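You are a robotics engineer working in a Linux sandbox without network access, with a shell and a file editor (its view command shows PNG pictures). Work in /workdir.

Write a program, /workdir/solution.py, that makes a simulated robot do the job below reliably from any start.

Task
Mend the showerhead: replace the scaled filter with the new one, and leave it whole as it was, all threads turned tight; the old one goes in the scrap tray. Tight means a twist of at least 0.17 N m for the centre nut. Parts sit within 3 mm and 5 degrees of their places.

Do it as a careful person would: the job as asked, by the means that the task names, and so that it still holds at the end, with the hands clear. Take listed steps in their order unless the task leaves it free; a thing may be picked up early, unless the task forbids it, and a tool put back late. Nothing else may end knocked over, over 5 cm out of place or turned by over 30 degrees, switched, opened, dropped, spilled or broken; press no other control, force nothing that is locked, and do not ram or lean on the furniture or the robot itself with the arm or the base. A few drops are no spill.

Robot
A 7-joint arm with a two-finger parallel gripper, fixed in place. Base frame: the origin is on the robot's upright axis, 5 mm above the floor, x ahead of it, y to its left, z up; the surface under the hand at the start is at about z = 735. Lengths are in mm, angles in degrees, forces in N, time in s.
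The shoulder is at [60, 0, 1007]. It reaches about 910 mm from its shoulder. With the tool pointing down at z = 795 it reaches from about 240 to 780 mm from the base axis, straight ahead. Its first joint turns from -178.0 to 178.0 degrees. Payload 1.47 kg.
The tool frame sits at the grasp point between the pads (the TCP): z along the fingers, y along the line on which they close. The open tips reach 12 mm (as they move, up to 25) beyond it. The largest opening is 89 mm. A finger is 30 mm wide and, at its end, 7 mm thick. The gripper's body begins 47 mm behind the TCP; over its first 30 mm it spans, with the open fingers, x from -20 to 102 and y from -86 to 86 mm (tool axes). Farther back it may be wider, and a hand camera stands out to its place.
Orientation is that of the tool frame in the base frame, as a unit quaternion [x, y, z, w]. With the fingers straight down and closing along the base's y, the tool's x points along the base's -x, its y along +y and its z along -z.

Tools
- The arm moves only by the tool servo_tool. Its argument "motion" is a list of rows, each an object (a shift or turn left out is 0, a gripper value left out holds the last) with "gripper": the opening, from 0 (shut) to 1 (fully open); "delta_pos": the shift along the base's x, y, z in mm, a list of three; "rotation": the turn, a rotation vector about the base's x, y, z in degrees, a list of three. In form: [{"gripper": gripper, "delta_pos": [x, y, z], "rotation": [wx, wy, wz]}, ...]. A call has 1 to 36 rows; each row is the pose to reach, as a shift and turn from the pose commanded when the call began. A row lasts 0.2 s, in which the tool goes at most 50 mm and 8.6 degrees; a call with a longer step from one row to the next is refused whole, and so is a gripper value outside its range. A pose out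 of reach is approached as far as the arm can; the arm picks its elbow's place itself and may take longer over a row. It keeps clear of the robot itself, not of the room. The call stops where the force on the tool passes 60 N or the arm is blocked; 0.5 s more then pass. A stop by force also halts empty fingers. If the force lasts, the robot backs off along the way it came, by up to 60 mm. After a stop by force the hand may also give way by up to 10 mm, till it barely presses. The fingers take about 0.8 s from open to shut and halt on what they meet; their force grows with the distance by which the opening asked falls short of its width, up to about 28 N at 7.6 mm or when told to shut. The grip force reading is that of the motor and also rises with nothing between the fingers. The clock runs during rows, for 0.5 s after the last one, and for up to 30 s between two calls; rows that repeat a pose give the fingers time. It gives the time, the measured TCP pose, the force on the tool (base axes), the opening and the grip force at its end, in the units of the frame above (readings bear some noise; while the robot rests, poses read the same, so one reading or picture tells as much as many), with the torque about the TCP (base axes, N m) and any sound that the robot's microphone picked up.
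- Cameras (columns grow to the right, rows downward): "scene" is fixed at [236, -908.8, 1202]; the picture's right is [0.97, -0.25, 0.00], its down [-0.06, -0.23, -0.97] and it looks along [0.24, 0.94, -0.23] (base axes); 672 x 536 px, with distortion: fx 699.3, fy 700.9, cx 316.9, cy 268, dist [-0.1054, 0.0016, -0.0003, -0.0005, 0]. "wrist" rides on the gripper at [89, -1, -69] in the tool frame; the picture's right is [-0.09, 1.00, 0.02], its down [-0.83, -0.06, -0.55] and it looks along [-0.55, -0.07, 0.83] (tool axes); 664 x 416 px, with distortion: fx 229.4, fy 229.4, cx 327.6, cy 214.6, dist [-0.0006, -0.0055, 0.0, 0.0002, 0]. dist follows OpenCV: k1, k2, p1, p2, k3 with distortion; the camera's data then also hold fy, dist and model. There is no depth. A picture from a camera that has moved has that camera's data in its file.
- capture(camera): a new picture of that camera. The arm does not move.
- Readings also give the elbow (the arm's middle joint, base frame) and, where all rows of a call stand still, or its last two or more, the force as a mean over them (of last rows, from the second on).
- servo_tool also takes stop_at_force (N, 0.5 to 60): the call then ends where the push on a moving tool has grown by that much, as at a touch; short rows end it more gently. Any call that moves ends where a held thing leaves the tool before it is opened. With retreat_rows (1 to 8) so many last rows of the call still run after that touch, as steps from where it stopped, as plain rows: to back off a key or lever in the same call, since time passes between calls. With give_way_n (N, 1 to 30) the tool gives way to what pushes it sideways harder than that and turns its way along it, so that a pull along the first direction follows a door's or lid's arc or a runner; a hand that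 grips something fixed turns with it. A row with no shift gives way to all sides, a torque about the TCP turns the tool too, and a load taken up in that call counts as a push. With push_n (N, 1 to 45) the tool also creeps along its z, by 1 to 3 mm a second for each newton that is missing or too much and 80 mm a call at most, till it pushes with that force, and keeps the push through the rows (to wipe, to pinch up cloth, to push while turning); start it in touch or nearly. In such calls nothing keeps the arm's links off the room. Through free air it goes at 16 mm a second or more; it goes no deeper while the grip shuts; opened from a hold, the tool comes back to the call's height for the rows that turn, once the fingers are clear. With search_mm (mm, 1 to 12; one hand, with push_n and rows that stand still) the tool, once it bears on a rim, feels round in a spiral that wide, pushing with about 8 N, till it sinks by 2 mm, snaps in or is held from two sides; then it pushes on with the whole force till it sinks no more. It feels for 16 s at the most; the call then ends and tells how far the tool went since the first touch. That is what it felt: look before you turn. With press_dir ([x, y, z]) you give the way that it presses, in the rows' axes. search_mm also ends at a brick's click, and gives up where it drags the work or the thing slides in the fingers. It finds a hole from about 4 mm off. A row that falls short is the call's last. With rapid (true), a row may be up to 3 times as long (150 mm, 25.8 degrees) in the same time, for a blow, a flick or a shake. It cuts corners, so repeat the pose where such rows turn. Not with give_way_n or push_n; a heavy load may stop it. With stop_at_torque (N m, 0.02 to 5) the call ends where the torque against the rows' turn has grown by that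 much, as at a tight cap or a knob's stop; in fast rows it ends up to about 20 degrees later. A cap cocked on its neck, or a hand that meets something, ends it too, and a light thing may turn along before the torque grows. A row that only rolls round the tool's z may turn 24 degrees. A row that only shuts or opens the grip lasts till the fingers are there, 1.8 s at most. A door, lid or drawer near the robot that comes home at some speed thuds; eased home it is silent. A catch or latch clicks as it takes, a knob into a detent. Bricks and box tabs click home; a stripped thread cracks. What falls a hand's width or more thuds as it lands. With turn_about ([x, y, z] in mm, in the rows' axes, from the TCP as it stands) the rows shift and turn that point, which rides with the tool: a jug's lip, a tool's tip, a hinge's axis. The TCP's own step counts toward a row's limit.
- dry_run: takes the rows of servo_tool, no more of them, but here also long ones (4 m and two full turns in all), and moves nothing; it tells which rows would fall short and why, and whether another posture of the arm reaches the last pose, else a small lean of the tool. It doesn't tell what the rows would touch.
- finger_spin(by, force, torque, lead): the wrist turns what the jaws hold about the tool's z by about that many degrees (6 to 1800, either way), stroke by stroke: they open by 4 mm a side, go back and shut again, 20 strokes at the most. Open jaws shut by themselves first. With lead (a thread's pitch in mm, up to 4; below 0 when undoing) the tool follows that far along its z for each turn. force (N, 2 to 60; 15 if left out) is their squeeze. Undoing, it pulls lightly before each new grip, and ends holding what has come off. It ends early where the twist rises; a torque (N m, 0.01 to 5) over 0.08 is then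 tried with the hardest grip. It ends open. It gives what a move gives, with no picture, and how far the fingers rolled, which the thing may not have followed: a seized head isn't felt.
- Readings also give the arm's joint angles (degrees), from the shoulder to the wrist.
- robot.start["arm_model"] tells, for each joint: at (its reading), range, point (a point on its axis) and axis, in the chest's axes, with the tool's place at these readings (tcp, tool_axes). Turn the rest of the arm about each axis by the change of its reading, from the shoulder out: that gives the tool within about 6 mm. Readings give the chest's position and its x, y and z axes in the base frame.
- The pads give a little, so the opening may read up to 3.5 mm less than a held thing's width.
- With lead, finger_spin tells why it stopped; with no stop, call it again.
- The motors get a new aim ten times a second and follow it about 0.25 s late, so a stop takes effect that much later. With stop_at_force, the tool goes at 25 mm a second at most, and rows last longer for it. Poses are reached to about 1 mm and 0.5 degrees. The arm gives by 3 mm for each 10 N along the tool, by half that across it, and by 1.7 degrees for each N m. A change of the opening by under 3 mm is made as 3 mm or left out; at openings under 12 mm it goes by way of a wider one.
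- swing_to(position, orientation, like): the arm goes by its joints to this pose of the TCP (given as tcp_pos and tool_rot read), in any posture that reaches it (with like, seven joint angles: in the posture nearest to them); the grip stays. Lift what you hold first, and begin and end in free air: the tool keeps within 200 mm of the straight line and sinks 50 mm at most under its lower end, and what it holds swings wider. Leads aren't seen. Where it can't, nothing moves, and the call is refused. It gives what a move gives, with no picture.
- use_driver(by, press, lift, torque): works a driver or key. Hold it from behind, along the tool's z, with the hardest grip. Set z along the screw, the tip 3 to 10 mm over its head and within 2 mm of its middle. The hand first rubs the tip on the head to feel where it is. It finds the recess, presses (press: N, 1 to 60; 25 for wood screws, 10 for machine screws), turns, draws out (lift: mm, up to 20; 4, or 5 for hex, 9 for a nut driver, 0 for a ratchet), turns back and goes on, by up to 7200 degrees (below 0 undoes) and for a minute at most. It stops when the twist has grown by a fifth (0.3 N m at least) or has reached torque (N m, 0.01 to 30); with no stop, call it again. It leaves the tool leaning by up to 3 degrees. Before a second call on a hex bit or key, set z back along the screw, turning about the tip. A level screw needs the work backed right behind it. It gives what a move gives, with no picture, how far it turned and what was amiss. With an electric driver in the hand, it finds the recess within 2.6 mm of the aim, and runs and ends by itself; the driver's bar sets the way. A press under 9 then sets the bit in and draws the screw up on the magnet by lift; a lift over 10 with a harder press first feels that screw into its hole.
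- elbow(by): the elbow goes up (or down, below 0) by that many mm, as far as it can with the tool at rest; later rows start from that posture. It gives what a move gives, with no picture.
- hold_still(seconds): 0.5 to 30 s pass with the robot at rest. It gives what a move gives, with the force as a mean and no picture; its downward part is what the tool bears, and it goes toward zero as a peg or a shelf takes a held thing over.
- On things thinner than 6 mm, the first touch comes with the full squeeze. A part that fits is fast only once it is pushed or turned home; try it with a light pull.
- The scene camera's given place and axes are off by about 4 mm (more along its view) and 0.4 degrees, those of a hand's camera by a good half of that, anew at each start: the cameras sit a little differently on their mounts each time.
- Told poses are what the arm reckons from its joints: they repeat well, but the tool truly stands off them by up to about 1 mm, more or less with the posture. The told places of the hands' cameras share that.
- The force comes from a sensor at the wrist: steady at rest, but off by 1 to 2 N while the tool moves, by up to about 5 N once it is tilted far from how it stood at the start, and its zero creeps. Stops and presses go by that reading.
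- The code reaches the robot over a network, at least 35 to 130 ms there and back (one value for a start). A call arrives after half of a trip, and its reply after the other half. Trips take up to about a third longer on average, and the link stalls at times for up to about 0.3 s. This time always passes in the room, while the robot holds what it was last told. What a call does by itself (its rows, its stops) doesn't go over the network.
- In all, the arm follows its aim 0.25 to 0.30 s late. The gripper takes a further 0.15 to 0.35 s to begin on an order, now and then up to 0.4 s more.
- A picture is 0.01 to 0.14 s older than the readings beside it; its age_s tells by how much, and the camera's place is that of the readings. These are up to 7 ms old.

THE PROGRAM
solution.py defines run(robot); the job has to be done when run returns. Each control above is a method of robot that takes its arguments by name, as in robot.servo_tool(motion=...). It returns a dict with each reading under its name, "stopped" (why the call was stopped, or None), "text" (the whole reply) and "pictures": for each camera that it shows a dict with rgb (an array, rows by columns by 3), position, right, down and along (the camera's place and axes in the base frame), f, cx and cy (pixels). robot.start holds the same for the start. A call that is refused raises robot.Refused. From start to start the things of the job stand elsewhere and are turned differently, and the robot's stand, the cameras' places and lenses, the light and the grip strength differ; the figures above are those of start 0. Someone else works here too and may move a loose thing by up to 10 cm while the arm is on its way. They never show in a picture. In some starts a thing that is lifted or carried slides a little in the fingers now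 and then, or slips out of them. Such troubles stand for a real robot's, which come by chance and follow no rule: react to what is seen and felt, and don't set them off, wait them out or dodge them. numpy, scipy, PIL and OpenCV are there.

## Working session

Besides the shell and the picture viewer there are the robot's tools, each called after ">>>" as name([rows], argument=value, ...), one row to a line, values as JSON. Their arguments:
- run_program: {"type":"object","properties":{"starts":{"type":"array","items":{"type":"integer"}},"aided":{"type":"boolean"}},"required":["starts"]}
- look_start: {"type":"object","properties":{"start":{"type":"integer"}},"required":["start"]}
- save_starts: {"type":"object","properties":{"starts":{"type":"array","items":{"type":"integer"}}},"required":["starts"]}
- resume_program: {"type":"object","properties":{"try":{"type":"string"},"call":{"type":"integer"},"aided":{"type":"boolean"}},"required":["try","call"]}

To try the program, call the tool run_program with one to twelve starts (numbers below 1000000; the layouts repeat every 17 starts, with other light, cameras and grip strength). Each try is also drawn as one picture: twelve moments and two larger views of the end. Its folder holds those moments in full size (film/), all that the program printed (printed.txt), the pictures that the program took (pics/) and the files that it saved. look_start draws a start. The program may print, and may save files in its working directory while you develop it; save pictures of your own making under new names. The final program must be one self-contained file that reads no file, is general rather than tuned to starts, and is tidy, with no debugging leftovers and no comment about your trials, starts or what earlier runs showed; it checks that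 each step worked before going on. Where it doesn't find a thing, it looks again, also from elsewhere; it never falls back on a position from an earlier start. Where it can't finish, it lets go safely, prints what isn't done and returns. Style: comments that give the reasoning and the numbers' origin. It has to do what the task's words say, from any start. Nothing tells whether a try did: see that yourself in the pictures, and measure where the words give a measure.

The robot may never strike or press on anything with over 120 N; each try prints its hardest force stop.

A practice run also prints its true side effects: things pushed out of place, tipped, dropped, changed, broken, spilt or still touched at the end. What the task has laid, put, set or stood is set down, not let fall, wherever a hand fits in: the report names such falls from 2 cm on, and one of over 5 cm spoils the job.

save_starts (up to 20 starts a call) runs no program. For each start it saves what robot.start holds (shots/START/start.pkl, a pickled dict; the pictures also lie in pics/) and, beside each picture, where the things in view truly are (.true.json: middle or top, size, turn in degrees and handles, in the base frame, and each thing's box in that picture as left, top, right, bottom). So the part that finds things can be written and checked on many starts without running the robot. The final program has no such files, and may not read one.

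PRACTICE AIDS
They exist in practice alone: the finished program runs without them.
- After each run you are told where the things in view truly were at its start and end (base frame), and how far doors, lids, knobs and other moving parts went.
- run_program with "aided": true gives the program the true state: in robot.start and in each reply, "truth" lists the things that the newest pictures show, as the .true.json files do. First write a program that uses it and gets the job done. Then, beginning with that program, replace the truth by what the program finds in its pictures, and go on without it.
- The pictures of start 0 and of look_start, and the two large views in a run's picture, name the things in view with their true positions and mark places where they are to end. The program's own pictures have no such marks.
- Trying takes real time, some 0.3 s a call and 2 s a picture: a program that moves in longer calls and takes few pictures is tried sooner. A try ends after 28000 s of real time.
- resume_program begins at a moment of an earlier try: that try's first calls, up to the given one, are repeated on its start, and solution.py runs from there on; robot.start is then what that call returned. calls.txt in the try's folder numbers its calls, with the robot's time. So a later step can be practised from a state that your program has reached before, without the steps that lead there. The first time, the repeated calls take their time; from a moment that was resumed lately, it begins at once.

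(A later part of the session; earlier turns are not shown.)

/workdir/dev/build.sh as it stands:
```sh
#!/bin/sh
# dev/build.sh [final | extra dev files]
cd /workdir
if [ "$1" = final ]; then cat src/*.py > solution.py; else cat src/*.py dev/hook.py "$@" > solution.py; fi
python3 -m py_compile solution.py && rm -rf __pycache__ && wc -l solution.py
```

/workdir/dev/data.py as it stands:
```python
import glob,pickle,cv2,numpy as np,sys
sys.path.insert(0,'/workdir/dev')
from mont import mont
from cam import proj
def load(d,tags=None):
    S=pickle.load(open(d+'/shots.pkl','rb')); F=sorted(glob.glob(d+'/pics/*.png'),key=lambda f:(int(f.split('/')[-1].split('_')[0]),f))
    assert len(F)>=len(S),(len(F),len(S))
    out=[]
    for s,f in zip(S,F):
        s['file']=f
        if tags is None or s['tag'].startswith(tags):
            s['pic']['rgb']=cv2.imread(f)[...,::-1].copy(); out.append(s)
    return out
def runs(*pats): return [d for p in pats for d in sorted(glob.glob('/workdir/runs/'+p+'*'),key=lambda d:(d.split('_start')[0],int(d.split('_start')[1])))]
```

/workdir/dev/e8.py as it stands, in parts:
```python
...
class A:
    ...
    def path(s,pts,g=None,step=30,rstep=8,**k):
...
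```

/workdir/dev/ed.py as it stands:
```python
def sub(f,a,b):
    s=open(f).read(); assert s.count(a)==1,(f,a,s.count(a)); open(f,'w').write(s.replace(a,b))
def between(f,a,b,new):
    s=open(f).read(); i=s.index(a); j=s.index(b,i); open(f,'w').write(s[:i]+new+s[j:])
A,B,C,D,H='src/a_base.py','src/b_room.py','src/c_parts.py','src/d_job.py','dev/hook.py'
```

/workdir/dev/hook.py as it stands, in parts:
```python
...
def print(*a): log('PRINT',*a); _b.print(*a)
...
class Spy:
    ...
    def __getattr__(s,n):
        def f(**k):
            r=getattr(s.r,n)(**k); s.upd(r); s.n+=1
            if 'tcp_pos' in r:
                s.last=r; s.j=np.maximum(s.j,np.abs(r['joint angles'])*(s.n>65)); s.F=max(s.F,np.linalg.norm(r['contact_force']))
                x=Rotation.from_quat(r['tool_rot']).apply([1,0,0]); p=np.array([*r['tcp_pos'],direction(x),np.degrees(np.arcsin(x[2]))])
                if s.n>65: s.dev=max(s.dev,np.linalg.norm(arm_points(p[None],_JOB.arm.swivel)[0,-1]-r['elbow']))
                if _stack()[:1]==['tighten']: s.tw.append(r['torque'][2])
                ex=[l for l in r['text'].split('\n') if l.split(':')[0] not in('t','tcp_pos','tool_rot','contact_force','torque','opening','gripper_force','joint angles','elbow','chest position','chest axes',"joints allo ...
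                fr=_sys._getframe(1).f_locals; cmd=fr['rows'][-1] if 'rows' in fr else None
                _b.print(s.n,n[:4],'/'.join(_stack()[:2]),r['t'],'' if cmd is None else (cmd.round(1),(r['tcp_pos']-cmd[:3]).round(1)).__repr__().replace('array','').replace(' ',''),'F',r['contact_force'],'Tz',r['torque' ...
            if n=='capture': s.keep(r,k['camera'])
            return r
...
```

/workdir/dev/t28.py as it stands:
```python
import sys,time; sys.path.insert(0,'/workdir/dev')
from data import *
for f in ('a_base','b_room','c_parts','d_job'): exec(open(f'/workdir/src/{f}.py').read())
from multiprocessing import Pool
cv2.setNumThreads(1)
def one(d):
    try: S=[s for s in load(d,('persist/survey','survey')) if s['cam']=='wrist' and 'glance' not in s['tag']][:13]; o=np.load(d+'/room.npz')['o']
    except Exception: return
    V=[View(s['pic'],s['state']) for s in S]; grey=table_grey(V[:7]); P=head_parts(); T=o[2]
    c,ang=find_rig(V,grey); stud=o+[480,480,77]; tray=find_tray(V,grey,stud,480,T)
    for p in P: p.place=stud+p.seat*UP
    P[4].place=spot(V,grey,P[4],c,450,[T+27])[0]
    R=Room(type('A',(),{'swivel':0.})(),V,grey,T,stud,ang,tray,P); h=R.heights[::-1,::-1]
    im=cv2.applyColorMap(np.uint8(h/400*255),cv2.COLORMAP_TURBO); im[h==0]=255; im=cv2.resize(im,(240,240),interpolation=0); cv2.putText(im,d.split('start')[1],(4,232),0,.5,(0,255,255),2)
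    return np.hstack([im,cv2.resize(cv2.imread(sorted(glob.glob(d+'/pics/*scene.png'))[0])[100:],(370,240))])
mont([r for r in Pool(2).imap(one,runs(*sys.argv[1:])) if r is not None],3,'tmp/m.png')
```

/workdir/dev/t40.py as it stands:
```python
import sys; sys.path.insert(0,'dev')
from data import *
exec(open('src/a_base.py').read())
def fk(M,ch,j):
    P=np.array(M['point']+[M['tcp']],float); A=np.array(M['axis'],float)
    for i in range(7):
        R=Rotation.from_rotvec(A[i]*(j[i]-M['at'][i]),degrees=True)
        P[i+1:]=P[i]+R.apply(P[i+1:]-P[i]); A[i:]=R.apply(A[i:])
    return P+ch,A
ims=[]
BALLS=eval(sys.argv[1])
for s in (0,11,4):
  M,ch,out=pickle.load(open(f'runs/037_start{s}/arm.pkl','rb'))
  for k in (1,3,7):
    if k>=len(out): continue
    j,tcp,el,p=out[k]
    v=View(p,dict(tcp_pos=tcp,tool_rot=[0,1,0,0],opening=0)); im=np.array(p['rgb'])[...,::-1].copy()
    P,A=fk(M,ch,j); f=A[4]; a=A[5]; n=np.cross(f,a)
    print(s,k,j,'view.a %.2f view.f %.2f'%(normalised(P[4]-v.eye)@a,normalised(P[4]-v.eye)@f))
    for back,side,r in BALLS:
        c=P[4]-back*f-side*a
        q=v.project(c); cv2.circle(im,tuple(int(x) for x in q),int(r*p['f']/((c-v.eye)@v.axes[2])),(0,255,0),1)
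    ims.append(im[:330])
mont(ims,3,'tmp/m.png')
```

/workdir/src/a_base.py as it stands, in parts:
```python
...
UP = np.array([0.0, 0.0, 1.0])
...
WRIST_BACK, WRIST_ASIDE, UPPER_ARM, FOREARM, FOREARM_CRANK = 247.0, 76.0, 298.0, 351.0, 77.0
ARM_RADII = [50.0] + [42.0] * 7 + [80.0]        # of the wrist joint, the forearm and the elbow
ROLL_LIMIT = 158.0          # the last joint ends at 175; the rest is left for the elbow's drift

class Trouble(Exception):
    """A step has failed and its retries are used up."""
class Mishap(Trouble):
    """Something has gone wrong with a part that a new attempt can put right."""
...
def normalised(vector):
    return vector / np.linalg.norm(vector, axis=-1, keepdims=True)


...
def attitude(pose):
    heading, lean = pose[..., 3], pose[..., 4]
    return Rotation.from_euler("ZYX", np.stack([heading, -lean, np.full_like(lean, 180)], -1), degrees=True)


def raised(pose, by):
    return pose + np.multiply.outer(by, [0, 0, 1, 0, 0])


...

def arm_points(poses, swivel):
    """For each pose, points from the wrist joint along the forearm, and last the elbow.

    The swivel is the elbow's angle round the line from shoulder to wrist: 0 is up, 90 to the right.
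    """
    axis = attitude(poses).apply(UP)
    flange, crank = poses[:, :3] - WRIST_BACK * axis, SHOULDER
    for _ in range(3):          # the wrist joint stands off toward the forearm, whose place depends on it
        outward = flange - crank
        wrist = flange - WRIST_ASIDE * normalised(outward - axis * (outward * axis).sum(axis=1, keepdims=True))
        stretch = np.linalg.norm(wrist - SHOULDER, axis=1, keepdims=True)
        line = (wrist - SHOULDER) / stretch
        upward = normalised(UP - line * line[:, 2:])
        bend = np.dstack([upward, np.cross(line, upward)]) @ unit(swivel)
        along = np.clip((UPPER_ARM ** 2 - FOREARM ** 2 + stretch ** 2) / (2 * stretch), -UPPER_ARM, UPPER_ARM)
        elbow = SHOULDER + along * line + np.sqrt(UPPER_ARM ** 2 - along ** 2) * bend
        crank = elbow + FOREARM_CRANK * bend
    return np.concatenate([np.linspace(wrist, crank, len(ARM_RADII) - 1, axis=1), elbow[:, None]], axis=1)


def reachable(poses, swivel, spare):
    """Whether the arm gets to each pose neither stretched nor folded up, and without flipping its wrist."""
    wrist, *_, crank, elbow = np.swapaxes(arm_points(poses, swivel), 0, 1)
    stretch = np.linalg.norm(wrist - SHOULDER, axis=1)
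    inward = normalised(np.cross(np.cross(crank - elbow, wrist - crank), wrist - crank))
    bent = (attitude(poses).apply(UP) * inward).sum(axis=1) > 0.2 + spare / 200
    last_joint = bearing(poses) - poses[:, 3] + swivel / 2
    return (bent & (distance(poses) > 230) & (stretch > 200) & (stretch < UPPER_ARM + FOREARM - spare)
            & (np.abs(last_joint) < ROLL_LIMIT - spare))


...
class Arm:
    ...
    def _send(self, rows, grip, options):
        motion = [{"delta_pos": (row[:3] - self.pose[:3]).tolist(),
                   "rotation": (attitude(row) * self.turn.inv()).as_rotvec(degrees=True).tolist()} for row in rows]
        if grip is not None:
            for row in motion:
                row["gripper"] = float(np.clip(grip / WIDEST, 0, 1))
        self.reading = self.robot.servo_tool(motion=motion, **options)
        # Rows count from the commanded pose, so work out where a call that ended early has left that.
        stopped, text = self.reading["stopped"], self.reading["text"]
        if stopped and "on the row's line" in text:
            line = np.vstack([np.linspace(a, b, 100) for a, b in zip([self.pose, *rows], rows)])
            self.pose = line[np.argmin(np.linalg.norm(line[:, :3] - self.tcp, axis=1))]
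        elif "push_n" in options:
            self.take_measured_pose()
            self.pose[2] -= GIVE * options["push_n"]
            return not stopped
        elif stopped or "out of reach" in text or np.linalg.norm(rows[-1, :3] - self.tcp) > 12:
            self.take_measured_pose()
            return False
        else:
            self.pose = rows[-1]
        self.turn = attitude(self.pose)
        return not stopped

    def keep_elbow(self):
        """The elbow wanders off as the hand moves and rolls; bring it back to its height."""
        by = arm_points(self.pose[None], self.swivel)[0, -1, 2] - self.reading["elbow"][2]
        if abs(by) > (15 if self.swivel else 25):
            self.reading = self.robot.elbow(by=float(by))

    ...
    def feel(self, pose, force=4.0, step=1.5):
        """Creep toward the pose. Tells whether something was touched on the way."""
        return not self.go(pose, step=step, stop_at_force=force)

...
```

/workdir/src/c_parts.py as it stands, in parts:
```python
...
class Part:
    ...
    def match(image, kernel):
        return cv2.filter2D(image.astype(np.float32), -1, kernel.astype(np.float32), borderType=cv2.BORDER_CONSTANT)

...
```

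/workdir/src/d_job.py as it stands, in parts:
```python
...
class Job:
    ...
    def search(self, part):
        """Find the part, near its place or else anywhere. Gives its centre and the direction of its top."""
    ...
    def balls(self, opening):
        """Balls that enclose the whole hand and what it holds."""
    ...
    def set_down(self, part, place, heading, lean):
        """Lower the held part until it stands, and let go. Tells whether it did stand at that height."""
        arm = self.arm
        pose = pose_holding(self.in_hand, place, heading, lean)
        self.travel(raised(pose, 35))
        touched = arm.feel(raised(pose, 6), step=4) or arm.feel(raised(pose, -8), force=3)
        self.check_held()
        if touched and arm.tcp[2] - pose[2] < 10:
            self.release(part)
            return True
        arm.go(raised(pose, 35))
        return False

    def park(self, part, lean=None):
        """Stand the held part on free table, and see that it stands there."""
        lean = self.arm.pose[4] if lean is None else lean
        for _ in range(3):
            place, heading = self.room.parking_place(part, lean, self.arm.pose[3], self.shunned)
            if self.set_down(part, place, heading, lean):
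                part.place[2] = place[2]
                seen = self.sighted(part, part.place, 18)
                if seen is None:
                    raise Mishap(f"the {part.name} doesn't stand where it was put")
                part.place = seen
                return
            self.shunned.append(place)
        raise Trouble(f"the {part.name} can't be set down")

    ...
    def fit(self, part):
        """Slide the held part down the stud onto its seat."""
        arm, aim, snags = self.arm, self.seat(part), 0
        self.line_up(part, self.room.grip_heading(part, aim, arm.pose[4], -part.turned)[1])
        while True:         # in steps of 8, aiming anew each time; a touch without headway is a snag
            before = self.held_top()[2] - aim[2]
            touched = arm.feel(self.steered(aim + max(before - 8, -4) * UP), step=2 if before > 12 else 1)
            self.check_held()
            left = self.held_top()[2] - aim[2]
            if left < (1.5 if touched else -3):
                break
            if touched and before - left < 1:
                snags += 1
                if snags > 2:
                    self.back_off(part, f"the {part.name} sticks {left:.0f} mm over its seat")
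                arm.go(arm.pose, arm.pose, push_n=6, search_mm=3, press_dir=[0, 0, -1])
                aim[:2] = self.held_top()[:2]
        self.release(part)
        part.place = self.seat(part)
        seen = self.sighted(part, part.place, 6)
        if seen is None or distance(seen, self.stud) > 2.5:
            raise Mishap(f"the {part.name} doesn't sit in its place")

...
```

View /workdir/tmp/m.png

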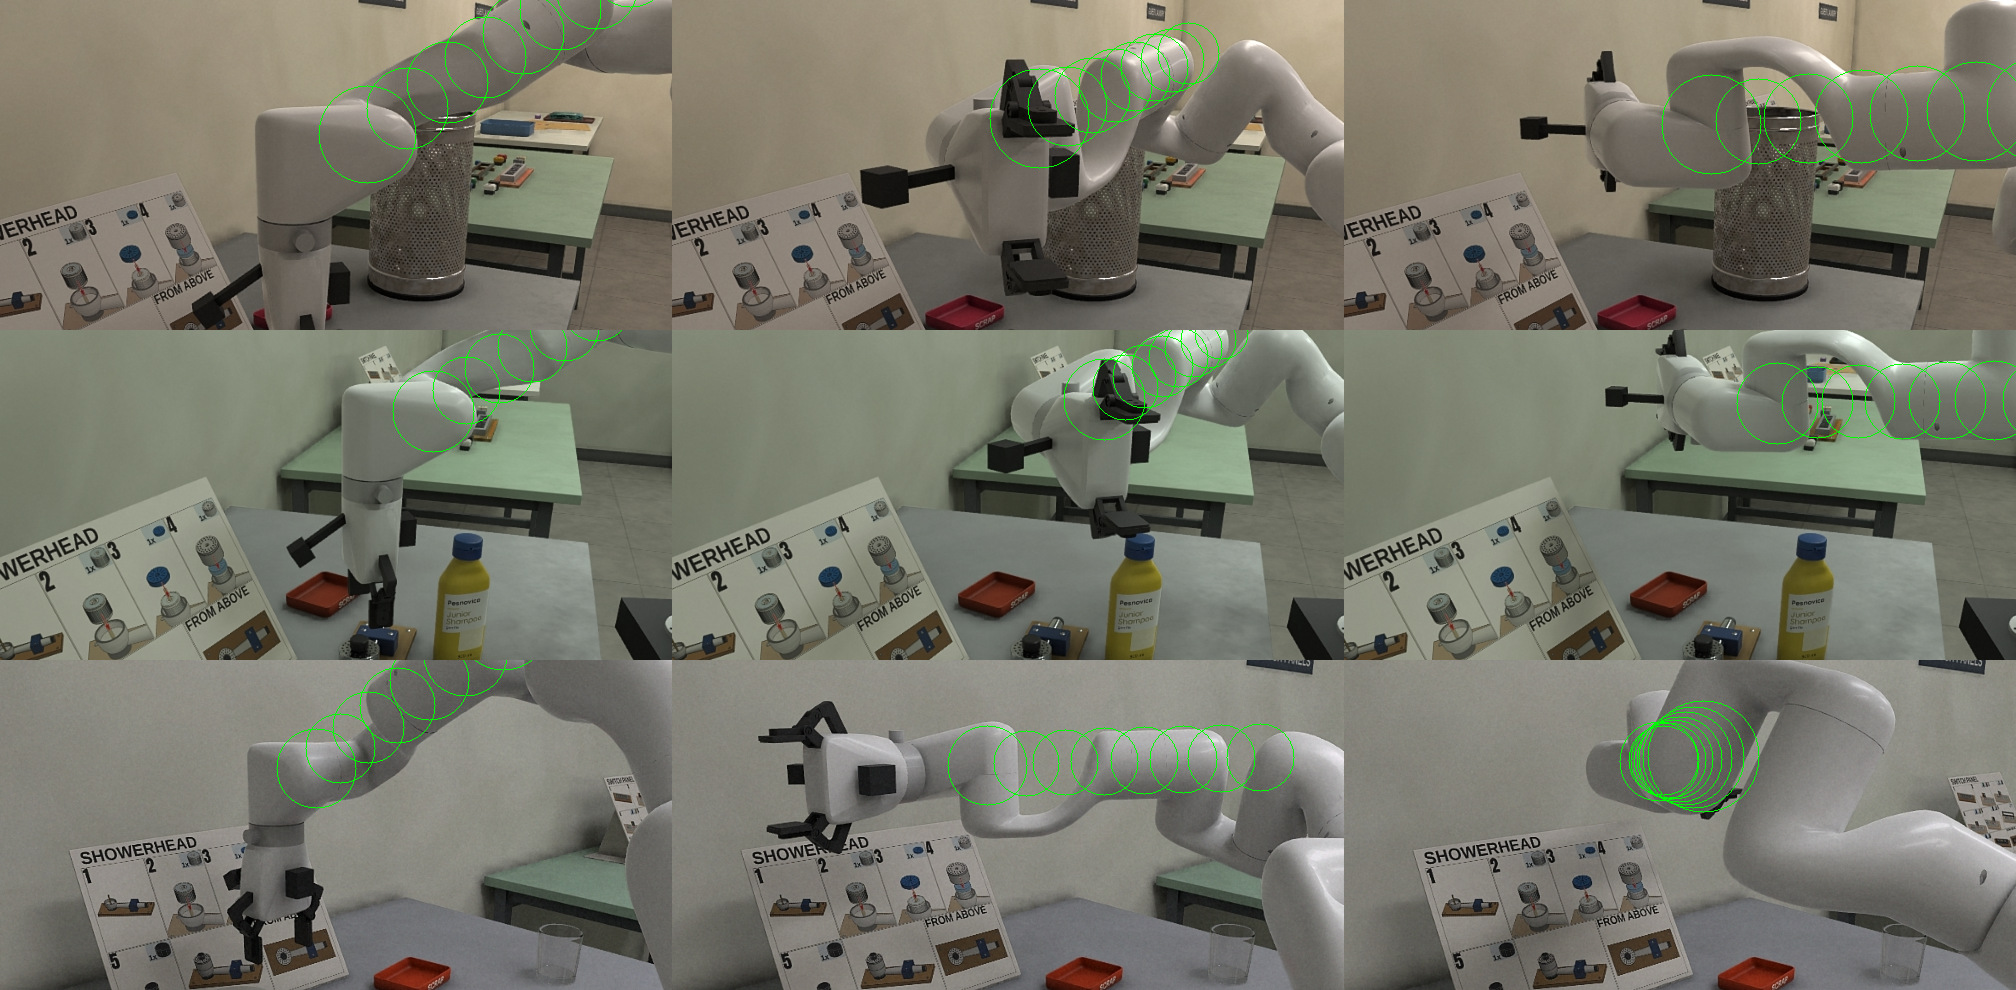

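```bash
cd /workdir && python3 - <<'E'
import glob,re,numpy as np
ot=[];os_=[];lag=[]
for f in sorted(glob.glob('runs/02[89]*/mycalls.txt')+glob.glob('runs/03[01]*/mycalls.txt')):
    for l in open(f):
        m=re.match(r'# release (.*?) \[.*over table (\S+) over seat \[(.*?)\]',l)
        if m:
            s=[float(x) for x in m[3].split()]
            if np.hypot(*s[:2])>10: ot.append((round(float(m[2])-4*(m[1]=='scaled filter'),1),m[1],f[5:17]))
            elif 'nut' not in m[1]: os_.append((s[2],m[1],f[5:17]))
        m=re.match(r'\d+ serv (\S+) \S+ \(\(\[.*?\]\),\((\[.*?\])\)\) F (\[.*?\])',l)
        if m and 'feel' not in m[1] and 'stopped' not in l and 'screw_on/' not in m[1] and not m[1].startswith('fit/'):
            lag.append((round(np.linalg.norm(eval(m[2]))-np.linalg.norm(eval(m[3])),1),f[5:17],l[:130]))
for a in (ot,os_): a.sort(); print(len(a),a[:8],a[-8:],sep='\n')
lag.sort(); print(len(lag)); [print(x) for x in lag[-14:]]
E
grep -h "^slid" runs/0{28,29,30,31}*/log.txt | awk '{print $NF}' | sort -n | tail -15 | tr '\n' ' '; sed -n '/^def slid/,/^def /p' src/c_parts.py; sed -n 1,70p src/c_parts.py
```

```text
207
[(-1.7, 'centre nut', '030_start139'), (-1.4, 'spreader disc', '028_start122'), (-1.4, 'spreader disc', '030_start140'), (-1.2, 'centre nut', '030_start140'), (-1.1, 'spray face', '030_start140'), (-1.0, 'centre nut', '030_start136'), (-1.0, 'centre nut', '031_start149'), (-1.0, 'centre nut', '031_start150')]
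[(3.4, 'spray face', '031_start154'), (3.5, 'spray face', '029_start131'), (3.5, 'spray face', '031_start152'), (5.1, 'spray face', '031_start152'), (5.9, 'spray face', '030_start142'), (6.8, 'spray face', '031_start152'), (7.0, 'centre nut', '028_start123'), (8.7, 'spray face', '031_start152')]
144
[(-1.11, 'spreader disc', '030_start139'), (-1.11, 'spreader disc', '031_start158'), (-0.98, 'spreader disc', '029_start131'), (-0.95, 'spray face', '029_start131'), (-0.91, 'spreader disc', '031_start155'), (-0.76, 'spreader disc', '029_start134'), (-0.74, 'spreader disc', '030_start143'), (-0.7, 'spray face', '031_start158')]
[(0.6, 'spreader disc', '028_start121'), (0.65, 'spray face', '028_start122'), (0.77, 'new filter', '030_start140'), (0.8, 'spray face', '031_start154'), (0.81, 'new filter', '030_start136'), (0.89, 'spreader disc', '030_start140'), (0.93, 'spreader disc', '029_start133'), (0.99, 'spray face', '030_start140')]
16267
(np.float64(2.9), '031_start152', '920 serv roll_to/regrip_nut 1418.1 (([507.4,441.9,849.6,24.7,-16.]),([0.1,-1.6,-3.2])) F [-0.3, -0.4, -0.4] Tz -0.01 o 36.5 j3 68.')
(np.float64(2.9), '031_start152', '944 serv grip/regrip_nut 1459.7 (([507.4,441.8,848.9,-35.3,-16.]),([-0.5,-1.8,-2.9])) F [0.1, -0.4, -0.4] Tz -0.02 o 36.5 j3 70.1 ')
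(np.float64(2.9), '031_start152', '959 serv grip/regrip_nut 1487.0 (([507.4,441.8,848.9,-35.3,-16.]),([-0.5,-1.4,-2.9])) F [0.0, -0.3, 0.1] Tz -0.02 o 36.5 j3 69.9 m')
(np.float64(2.9), '031_start154', '373 serv lift/take 598.4 (([365.2,530.8,800.7,39.8,0.]),([0.9,0.2,3.1])) F [-0.2, 0.3, 0.0] Tz 0.01 o 45.1 j3 11.3\n')
(np.float64(2.9), '031_start154', '374 serv travel/line_up 603.5 (([539.,398.5,881.4,39.8,0.]),([0.7,0.2,2.8])) F [0.0, 0.0, 0.0] Tz 0.01 o 44.8 j3 9.1\n')
(np.float64(3.0), '030_start145', '351 serv grip/travel 591.8 (([470.7,471.9,853.6,48.9,0.]),([-0.2,-1.8,2.6])) F [0.1, 0.1, -0.1] Tz 0.03 o 61.9 j3 4.8 mean force: ')
(np.float64(3.0), '030_start145', '366 serv line_up/fit 617.9 (([470.5,472.3,850.5,48.9,0.]),([-0.,-2.1,2.5])) F [0.2, 0.2, -0.1] Tz 0.02 o 45.1 j3 5.1 hardest press')
(np.float64(3.0), '031_start152', '870 serv roll_to/regrip_nut 1333.2 (([507.4,441.9,851.2,24.7,-16.]),([-0.4,-1.8,-2.9])) F [-0.3, -0.2, -0.3] Tz -0.01 o 36.5 j3 68')
(np.float64(3.0), '031_start152', '954 serv grip/regrip_nut 1478.4 (([507.4,441.8,848.9,-35.3,-16.]),([-0.5,-2.,-2.9])) F [-0.1, -0.5, 0.3] Tz -0.02 o 36.5 j3 70.4 m')
(np.float64(3.1), '031_start152', '890 serv roll_to/regrip_nut 1367.0 (([507.4,441.9,850.6,24.7,-16.]),([-0.6,-1.8,-3.2])) F [-0.2, -0.5, -0.3] Tz -0.01 o 36.5 j3 68')
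(np.float64(3.1), '031_start152', '925 serv roll_to/regrip_nut 1426.9 (([507.4,441.9,849.4,24.7,-16.]),([-0.4,-1.4,-3.4])) F [-0.3, -0.3, 0.4] Tz -0.01 o 36.5 j3 67.')
(np.float64(3.2), '030_start145', '360 serv lift/take 607.2 (([513.,206.4,784.4,48.9,0.]),([-0.7,-2.3,2.6])) F [0.0, 0.0, -0.3] Tz 0.03 o 45.1 j3 1.7 hardest press o')
(np.float64(15.9), '028_start114', '24 serv circle_to/look_from 37.9 (([544.3,-238.9,1183.9,52.5,6.2]),([-7.7,7.6,-11.8])) F [-0.1, 0.0, -0.1] Tz -0.01 o 88.8 j3 31.0')
(np.float64(20.4), '029_start131', '24 serv circle_to/look_from 38.3 (([527.4,-261.4,1183.7,52.3,5.5]),([-11.7,10.8,-13.1])) F [0.0, -0.1, 0.2] Tz 0.02 o 88.8 j3 36.5')
0.28284271247461906 0.28284271247461906 0.28284271247461906 0.28284271247461906 0.4 0.7211102550927979 1.9798989873223332 2.4083189157584592 2.5612496949731396 2.60768096208106 2.6305892875931813 2.785677655436824 3.676955262170047 4.25205832509386 4.280186911806539 def slid(part, top, before, after):
    """How far the held part has moved in the fingers since the view before, which had its top at top.

    The camera rides with the fingers, so the part should still fill the very same pixels.
    """
    cell, reach = 0.2, 20
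    grid = plane(top, 0.66 * part.radius + reach * cell, cell, top[2])
    was, now = [before.sample(grid, view.log.mean(axis=2)) for view in (before, after)]
    was, now = [cv2.GaussianBlur(patch, (0, 0), 2) - cv2.GaussianBlur(patch, (0, 0), 8) for patch in (was, now)]
    match = cv2.matchTemplate(now, was[reach:-reach, reach:-reach], cv2.TM_CCOEFF_NORMED)
    return cell * distance(np.unravel_index(match.argmax(), match.shape), (reach, reach))


def calibrate(sightings, radius, height=None):
# ---------------------------------------------------------------- the parts

@dataclass(eq=False)
class Part:
    """A round part. Its sizes are those of the middling head, until that has been measured."""
    name: str
    radius: float
    height: float
    depth: float                # how far under its top the fingertips take it
    seat: float                 # its top on the stud, above the spray face's top
    warmth: tuple               # the range of log(red / blue) on its top
    edges: tuple                # radii of the circles that show on its top
    dots: tuple = ()            # radii of its rings of nozzles
    underside: tuple = ()       # radii of circles that show only from below; none if its ends are alike
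    upset: bool = False         # whether it may have fallen over
    place: np.ndarray = None    # the middle of its top; None while it is carried
    turned: float = 0.0         # how far it is turned from how it first stood

    @property
    def opening(self):
        """The opening that leaves 8 a side."""
        return 2 * self.radius + 16

    def grip_pose(self, place, heading, lean):
        return tips_at(place - self.depth * UP, 2 * self.radius, heading, lean)

    def drop(self, tilt):
        """How far its lowest point lies under its centre at that tilt."""
        return np.abs(unit(tilt)).T @ [self.height / 2, self.radius]

    def resize(self, scale):
        for name in ("radius", "height", "depth", "seat", "edges", "dots", "underside"):
            setattr(self, name, np.multiply(getattr(self, name), scale))


FAINT_THINGS = (Part("drinking glass", 40.0, 92.0, 0.0, 0.0, (-3.0, 3.0), (39.0,)),
                Part("toilet roll", 56.0, 98.0, 0.0, 0.0, (-3.0, 3.0), (55.5, 21.0)))


def head_parts():
    """The parts by their measures. The fingertips stop 1.4 or more over whatever a part stands on."""
    return (Part("centre nut", 12.6, 14.5, 12.0, 14.5, (-0.25, 0.25), (11.4,), underside=(2.8,)),
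            Part("spray face", 28.0, 28.0, 15.0, 0.0, (-0.3, 0.35), (27.6,), (22.55, 17.0), (23.0,)),
            Part("spreader disc", 22.4, 8.7, 7.3, -4.3, (-3.0, -0.35), (21.8, 4.4)),
            Part("scaled filter", 20.3, 27.1, 12.0, -13.0, (0.25, 3.0), (19.8, 4.3)),
            Part("new filter", 20.3, 27.1, 12.0, -13.0, (-0.35, 0.2), (20.0, 17.4, 7.6, 4.3)))


def edge_map(log, blur):
    """An image's edges as complex numbers: the step's height, and twice the angle of its normal."""
    along_0, along_1 = np.gradient(cv2.GaussianBlur(log, (0, 0), blur) * (4 * blur), axis=(0, 1))
    edges = ((along_0 + 1j * along_1) ** 2).mean(axis=2)
    return edges / (np.sqrt(np.abs(edges)) + 1e-6)


def marks(view, grid, cell):
    """What the view shows on a flat grid: edges, dark dots, log(red / blue), and where it sees at all."""
    pixel = np.linalg.norm(grid.mean(axis=(0, 1)) - view.eye) / view.picture["f"]
    blur = max(0.7 * pixel / cell, 0.7)
    patch = view.sample(grid)
    shown = view.sample(grid, view.hand_mask().astype(np.float32)) == 0
    patch[np.isnan(patch)] = np.median(view.log)
    # Nozzles are 2.6 across. Closing fills them in, but leaves the chrome's broad reflections.
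    light = cv2.GaussianBlur(patch.mean(axis=2), (0, 0), 0.5 / cell)
    size = int(2.6 / cell) * 2 + 1
    dots = cv2.morphologyEx(light, cv2.MORPH_BLACKHAT, cv2.getStructuringElement(cv2.MORPH_ELLIPSE, (size, size)))
    shown = ndimage.binary_erosion(shown, iterations=int(2 * blur) + 1, border_value=1)
    return edge_map(patch, blur) * shown, dots * shown, patch[..., 0] - patch[..., 2], shown
```

```bash
cd /workdir && python3 - <<'E'
exec(open('dev/ed.py').read())
sub(A,'''ARM_RADII = [50.0] + [42.0] * 7 + [80.0]        # of the wrist joint, the forearm and the elbow
''','''# Balls that enclose the arm as the scene camera shows it; its brackets stand out to the right.
# The forearm's are (back from the wrist joint, to the right, radius), the elbow's (to the right, radius).
FOREARM_BALLS = [(0, -12, 50), (0, 52, 44), (55, 56, 38), (105, 38, 38)] + [(49 * k, 0, 42) for k in range(1, 8)]
ELBOW_BALLS = [(0, 80), (62, 58)]
ARM_RADII = [ball[-1] for ball in FOREARM_BALLS + ELBOW_BALLS]
''')
sub(A,'''def arm_points(poses, swivel):
    """For each pose, points from the wrist joint along the forearm, and last the elbow.
''','''def arm_joints(poses, swivel):
    """The wrist joint, the forearm's rear end and the elbow, each for every pose.
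''')
sub(A,'''    return np.concatenate([np.linspace(wrist, crank, len(ARM_RADII) - 1, axis=1), elbow[:, None]], axis=1)
''','''    return wrist, crank, elbow


def arm_points(poses, swivel):
    """For each pose, the centres of the forearm's and the elbow's balls."""
    wrist, crank, elbow = arm_joints(poses, swivel)
    backward = normalised(crank - wrist)
    wrist_axis = normalised(np.cross(backward, attitude(poses).apply(UP)))
    elbow_axis = normalised(np.cross(backward, elbow - crank))
    return np.stack([wrist + back * backward + right * wrist_axis for back, right, _ in FOREARM_BALLS]
                    + [elbow + right * elbow_axis for right, _ in ELBOW_BALLS], axis=1)
''')
sub(A,"wrist, *_, crank, elbow = np.swapaxes(arm_points(poses, swivel), 0, 1)","wrist, crank, elbow = arm_joints(poses, swivel)")
sub(A,'''        by = arm_points(self.pose[None], self.swivel)[0, -1, 2] - self.reading["elbow"][2]
''','''        *_, elbow = arm_joints(self.pose[None], self.swivel)
        by = elbow[0, 2] - self.reading["elbow"][2]
''')
sub(A,'''        if stopped and "on the row's line" in text:
            line = np.vstack([np.linspace(a, b, 100) for a, b in zip([self.pose, *rows], rows)])
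            self.pose = line[np.argmin(np.linalg.norm(line[:, :3] - self.tcp, axis=1))]
''','''        line = np.vstack([np.linspace(a, b, 100) for a, b in zip([self.pose, *rows], rows)])
        lags = np.linalg.norm(line[:, :3] - self.tcp, axis=1)
        short = lags[-1] > 5 + np.linalg.norm(self.reading["contact_force"])        # more than the force explains
        if stopped and "on the row's line" in text and lags.argmin() > 0:       # not if it gave way past the start
            self.pose = line[lags.argmin()]
''')
sub(A,'''"out of reach" in text or np.linalg.norm(rows[-1, :3] - self.tcp) > 12:''','''"out of reach" in text or (short and "leant on" not in text):''')
sub(A,'''        self.turn = attitude(self.pose)
        return not stopped
''','''        self.turn = attitude(self.pose)
        return not (stopped or short)
''')
sub(D,'''        touched = arm.feel(raised(pose, 6), step=4) or arm.feel(raised(pose, -8), force=3)
''','''        # Should the part ride up in the fingers, their own tips meet the table within its height.
        touched = arm.feel(raised(pose, 6), step=4) or arm.feel(raised(pose, -part.height), force=3)
''')
sub(D,'''raise Trouble(f"the {part.name} can't be set down")''','''raise Mishap(f"the {part.name} can't be set down")''')
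sub(D,'''        while True:         # in steps of 8, aiming anew each time; a touch without headway is a snag
''','''        while True:         # in steps of 8, aiming anew each time; no headway short of the seat is a snag
''')
sub(D,'''            if left < (1.5 if touched else -3):
                break
            if touched and before - left < 1:
''','''            stuck = before - left < 1
            if left < (1.5 if touched or stuck else -3):
                break
            if stuck:
''')
sub(H,"arm_points(p[None],_JOB.arm.swivel)[0,-1]","arm_joints(p[None],_JOB.arm.swivel)[2][0]")
sub(H,"s.last=r; s.j=","'leant on' in r['text'] and print('LEANT',r['t'],r['tcp_pos']); s.last=r; s.j=")
E
sed -i 's/table_grey(V\[:7\])/table_grey(V[:7],lookout(bearing(o+480)))/' dev/t28.py
sed -i 's/^    ims.append(im\[:330\])/    for side,r in ELBOW_BALLS:\n        c=P[3]-side*A[3]; q=v.project(c); cv2.circle(im,tuple(int(x) for x in q),int(r*p["f"]\/((c-v.eye)@v.axes[2])),(0,0,255),1)\n    ims.append(im[:330])/; s/BALLS=eval(sys.argv\[1\])/BALLS=FOREARM_BALLS/; s/for s in (0,11,4)/for s in (0,4)/' dev/t40.py; python3 dev/t40.py >/dev/null; dev/build.sh
cat > dev/t41.py <<'E'
# clearance of the arm at the logged poses, with the present model
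import sys,re; sys.path.insert(0,'/workdir/dev')
from data import *
for f in ('a_base','b_room','c_parts','d_job'): exec(open(f'/workdir/src/{f}.py').read())
for d in runs(*sys.argv[1:]):
    z=np.load(d+'/room.npz'); T=open(d+'/mycalls.txt').read(); sw=float(re.search(r'swivel (\S+) elbow',T)[1])
    P=np.array([eval(m) for m in re.findall(r'\(\((\[.*?\])\),',T.split('choose_swivel')[-1])])
    solid=z['h'][...,None]>np.arange(0,485,6.); F=6*np.where(solid,.5-ndimage.distance_transform_edt(solid),ndimage.distance_transform_edt(~solid)-.5)
    g=ndimage.map_coordinates(F,np.moveaxis(arm_points(P,sw)-z['o'],-1,0)/6,order=1,cval=1e3)-ARM_RADII
    if g.min()<10: i=np.unravel_index(g.argmin(),g.shape); print(d[14:],sw,g.min(0).round().astype(int),P[i[0]])
E
python3 dev/t41.py 028 029 030 031
```

```text
1660 solution.py
028_start113 0.0 [ 31 -15  15  61  39  69  77  85 106 137 175 110 111] [529.8 263.7 764.7 101.2   0. ]
028_start118 65.0 [ 11  68  55  32  16   3   5  19  37  67 102   0  34] [506.8 442.1 989.1 -15.3 -16. ]
028_start123 0.0 [ 24  15  10  15  50  50  43  55  81 110 958  99  84] [ 650.7 -240.   828.6    3.9    0. ]
029_start117 0.0 [  9 -13   6  28  13  24  54  89 126 163 958 147 175] [376.5 412.5 766.4  27.4   0. ]
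029_start124 0.0 [ 26   2  33  42  39  37  52  72  99 135 175 112 130] [349.8 538.4 774.6  38.9   0. ]
029_start125 0.0 [ 24 -26  10  58  39  71  54  50  64  84 107  19  64] [ 457.6 -263.1  762.8  -18.6    0. ]
029_start129 0.0 [ 12   6  34  70  35  63  90 102 124 150 180 100 138] [489.3 299.4 762.9 150.    8. ]
029_start131 0.0 [  4  28  40  62  24  46  49  59  82 105 128  33  57] [ 251.9 -444.8  770.3  -54.     0. ]
029_start133 0.0 [  7  37  57  75  35  63  92 126 167 199 229 167 233] [559.4 419.7 762.1  26.2   0. ]
029_start134 0.0 [  8 -26  18  43  25  34  63  93 128 168 958 152 182] [341.4 376.7 760.2  97.3   0. ]
030_start135 65.0 [ 10  69  54  33  18   8  11  27  51  82 116  44  62] [509.2 453.2 903.3  65.   -8. ]
030_start137 0.0 [ 19  -6  -3  45  32  58  65  76 103 136 168 103  99] [418.5 459.2 769.4 119.8   0. ]
030_start145 0.0 [ 20 -22  -3  33  12  32  66 104 134 166 198 130 132] [261.5 423.6 761.6  48.9   0. ]
031_start146 0.0 [ 36   6   8  32  27  36  55  66  85 108 131  37  77] [405.3 384.5 761.5  27.5   0. ]
031_start151 0.0 [  6 -16  20  28  12  18  48  80 112 148 958 129 155] [322.9 377.9 759.6  97.3   0. ]
031_start154 0.0 [ 11 -17   8  54  31  63  72  86 114 147 180 117 113] [418.5 440.1 770.9 119.8   0. ]
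```

View /workdir/tmp/m.png

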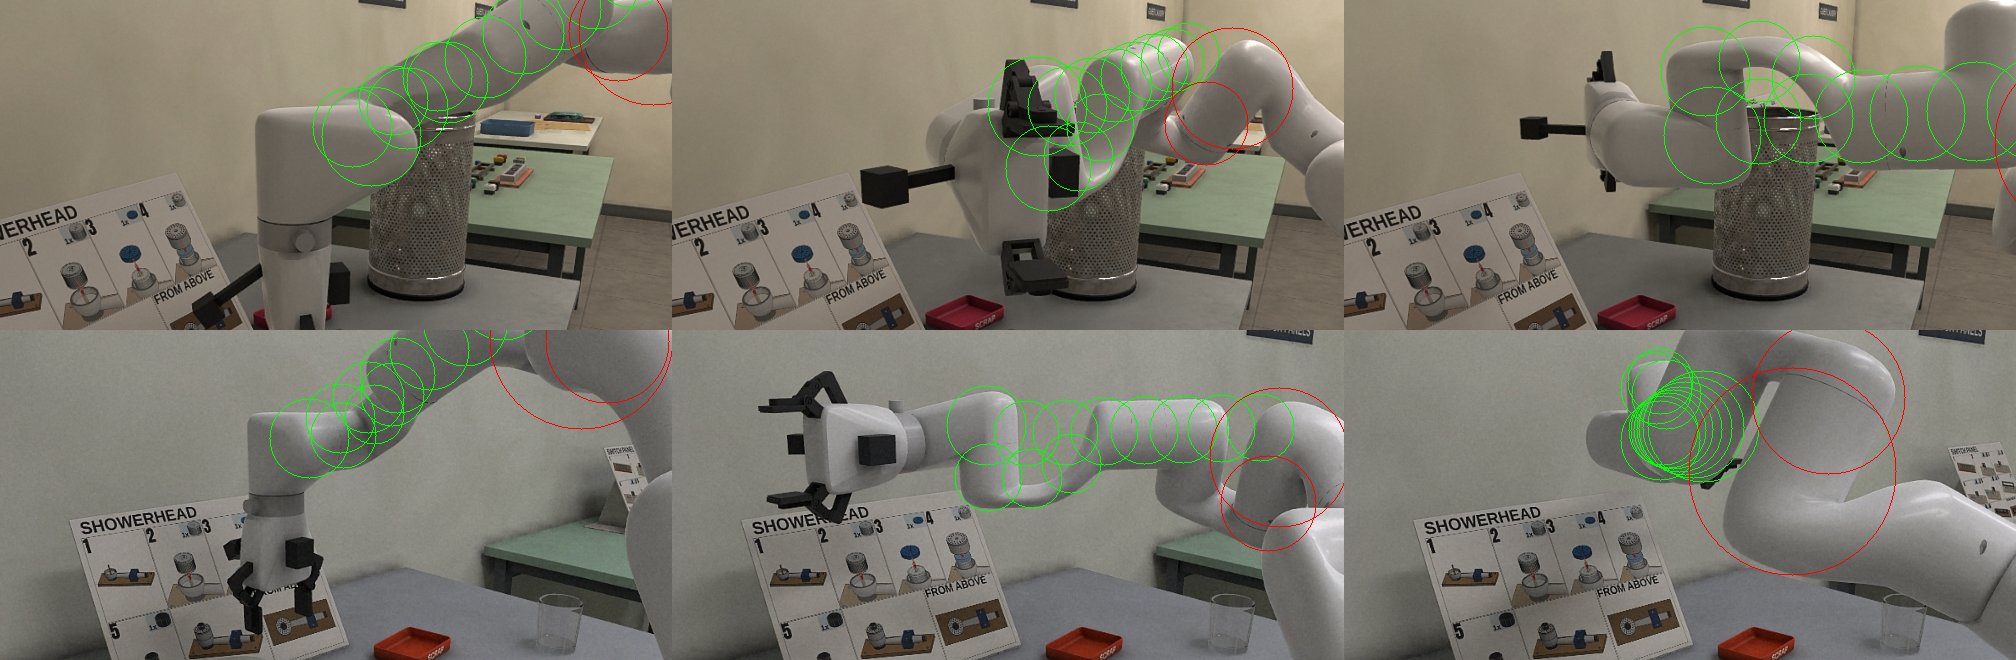

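```bash
cd /workdir && python3 - <<'E'
exec(open('dev/ed.py').read())
sub(A,'''FOREARM_BALLS = [(0, -12, 50), (0, 52, 44), (55, 56, 38), (105, 38, 38)] + [(49 * k, 0, 42) for k in range(1, 8)]
''','''FOREARM_BALLS = [(0, -12, 50), (0, 52, 44), (55, 56, 38), (105, 38, 38), (265, 62, 48),
                 *[(back, 0, 42) for back in range(50, 301, 50)]]
''')
sub(A,'''    return np.stack([wrist + back * backward + right * wrist_axis for back, right, _ in FOREARM_BALLS]
                    + [elbow + right * elbow_axis for right, _ in ELBOW_BALLS], axis=1)
''','''    forearm = [wrist + back * backward + right * (wrist_axis if back < FOREARM / 2 else elbow_axis)
               for back, right, _ in FOREARM_BALLS]         # its front half rolls with the wrist
    return np.stack(forearm + [elbow + right * elbow_axis for right, _ in ELBOW_BALLS], axis=1)
''')
E
dev/build.sh; python3 dev/t41.py 028_start118 030_start135 031_start152
```

```text
1662 solution.py
028_start118 65.0 [11 68 55 32 50 16  3  6 21 40 72  0 34] [506.8 442.1 989.1 -15.3 -16. ]
030_start135 65.0 [10 69 54 33 20 17  8 11 28 54 87 44 62] [509.2 453.2 903.3  65.   -8. ]
031_start152 65.0 [22 72 49 25  5 20 14 25 39 54 78 57 57] [595.5 446.6 786.  -65.3 -16. ]
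```

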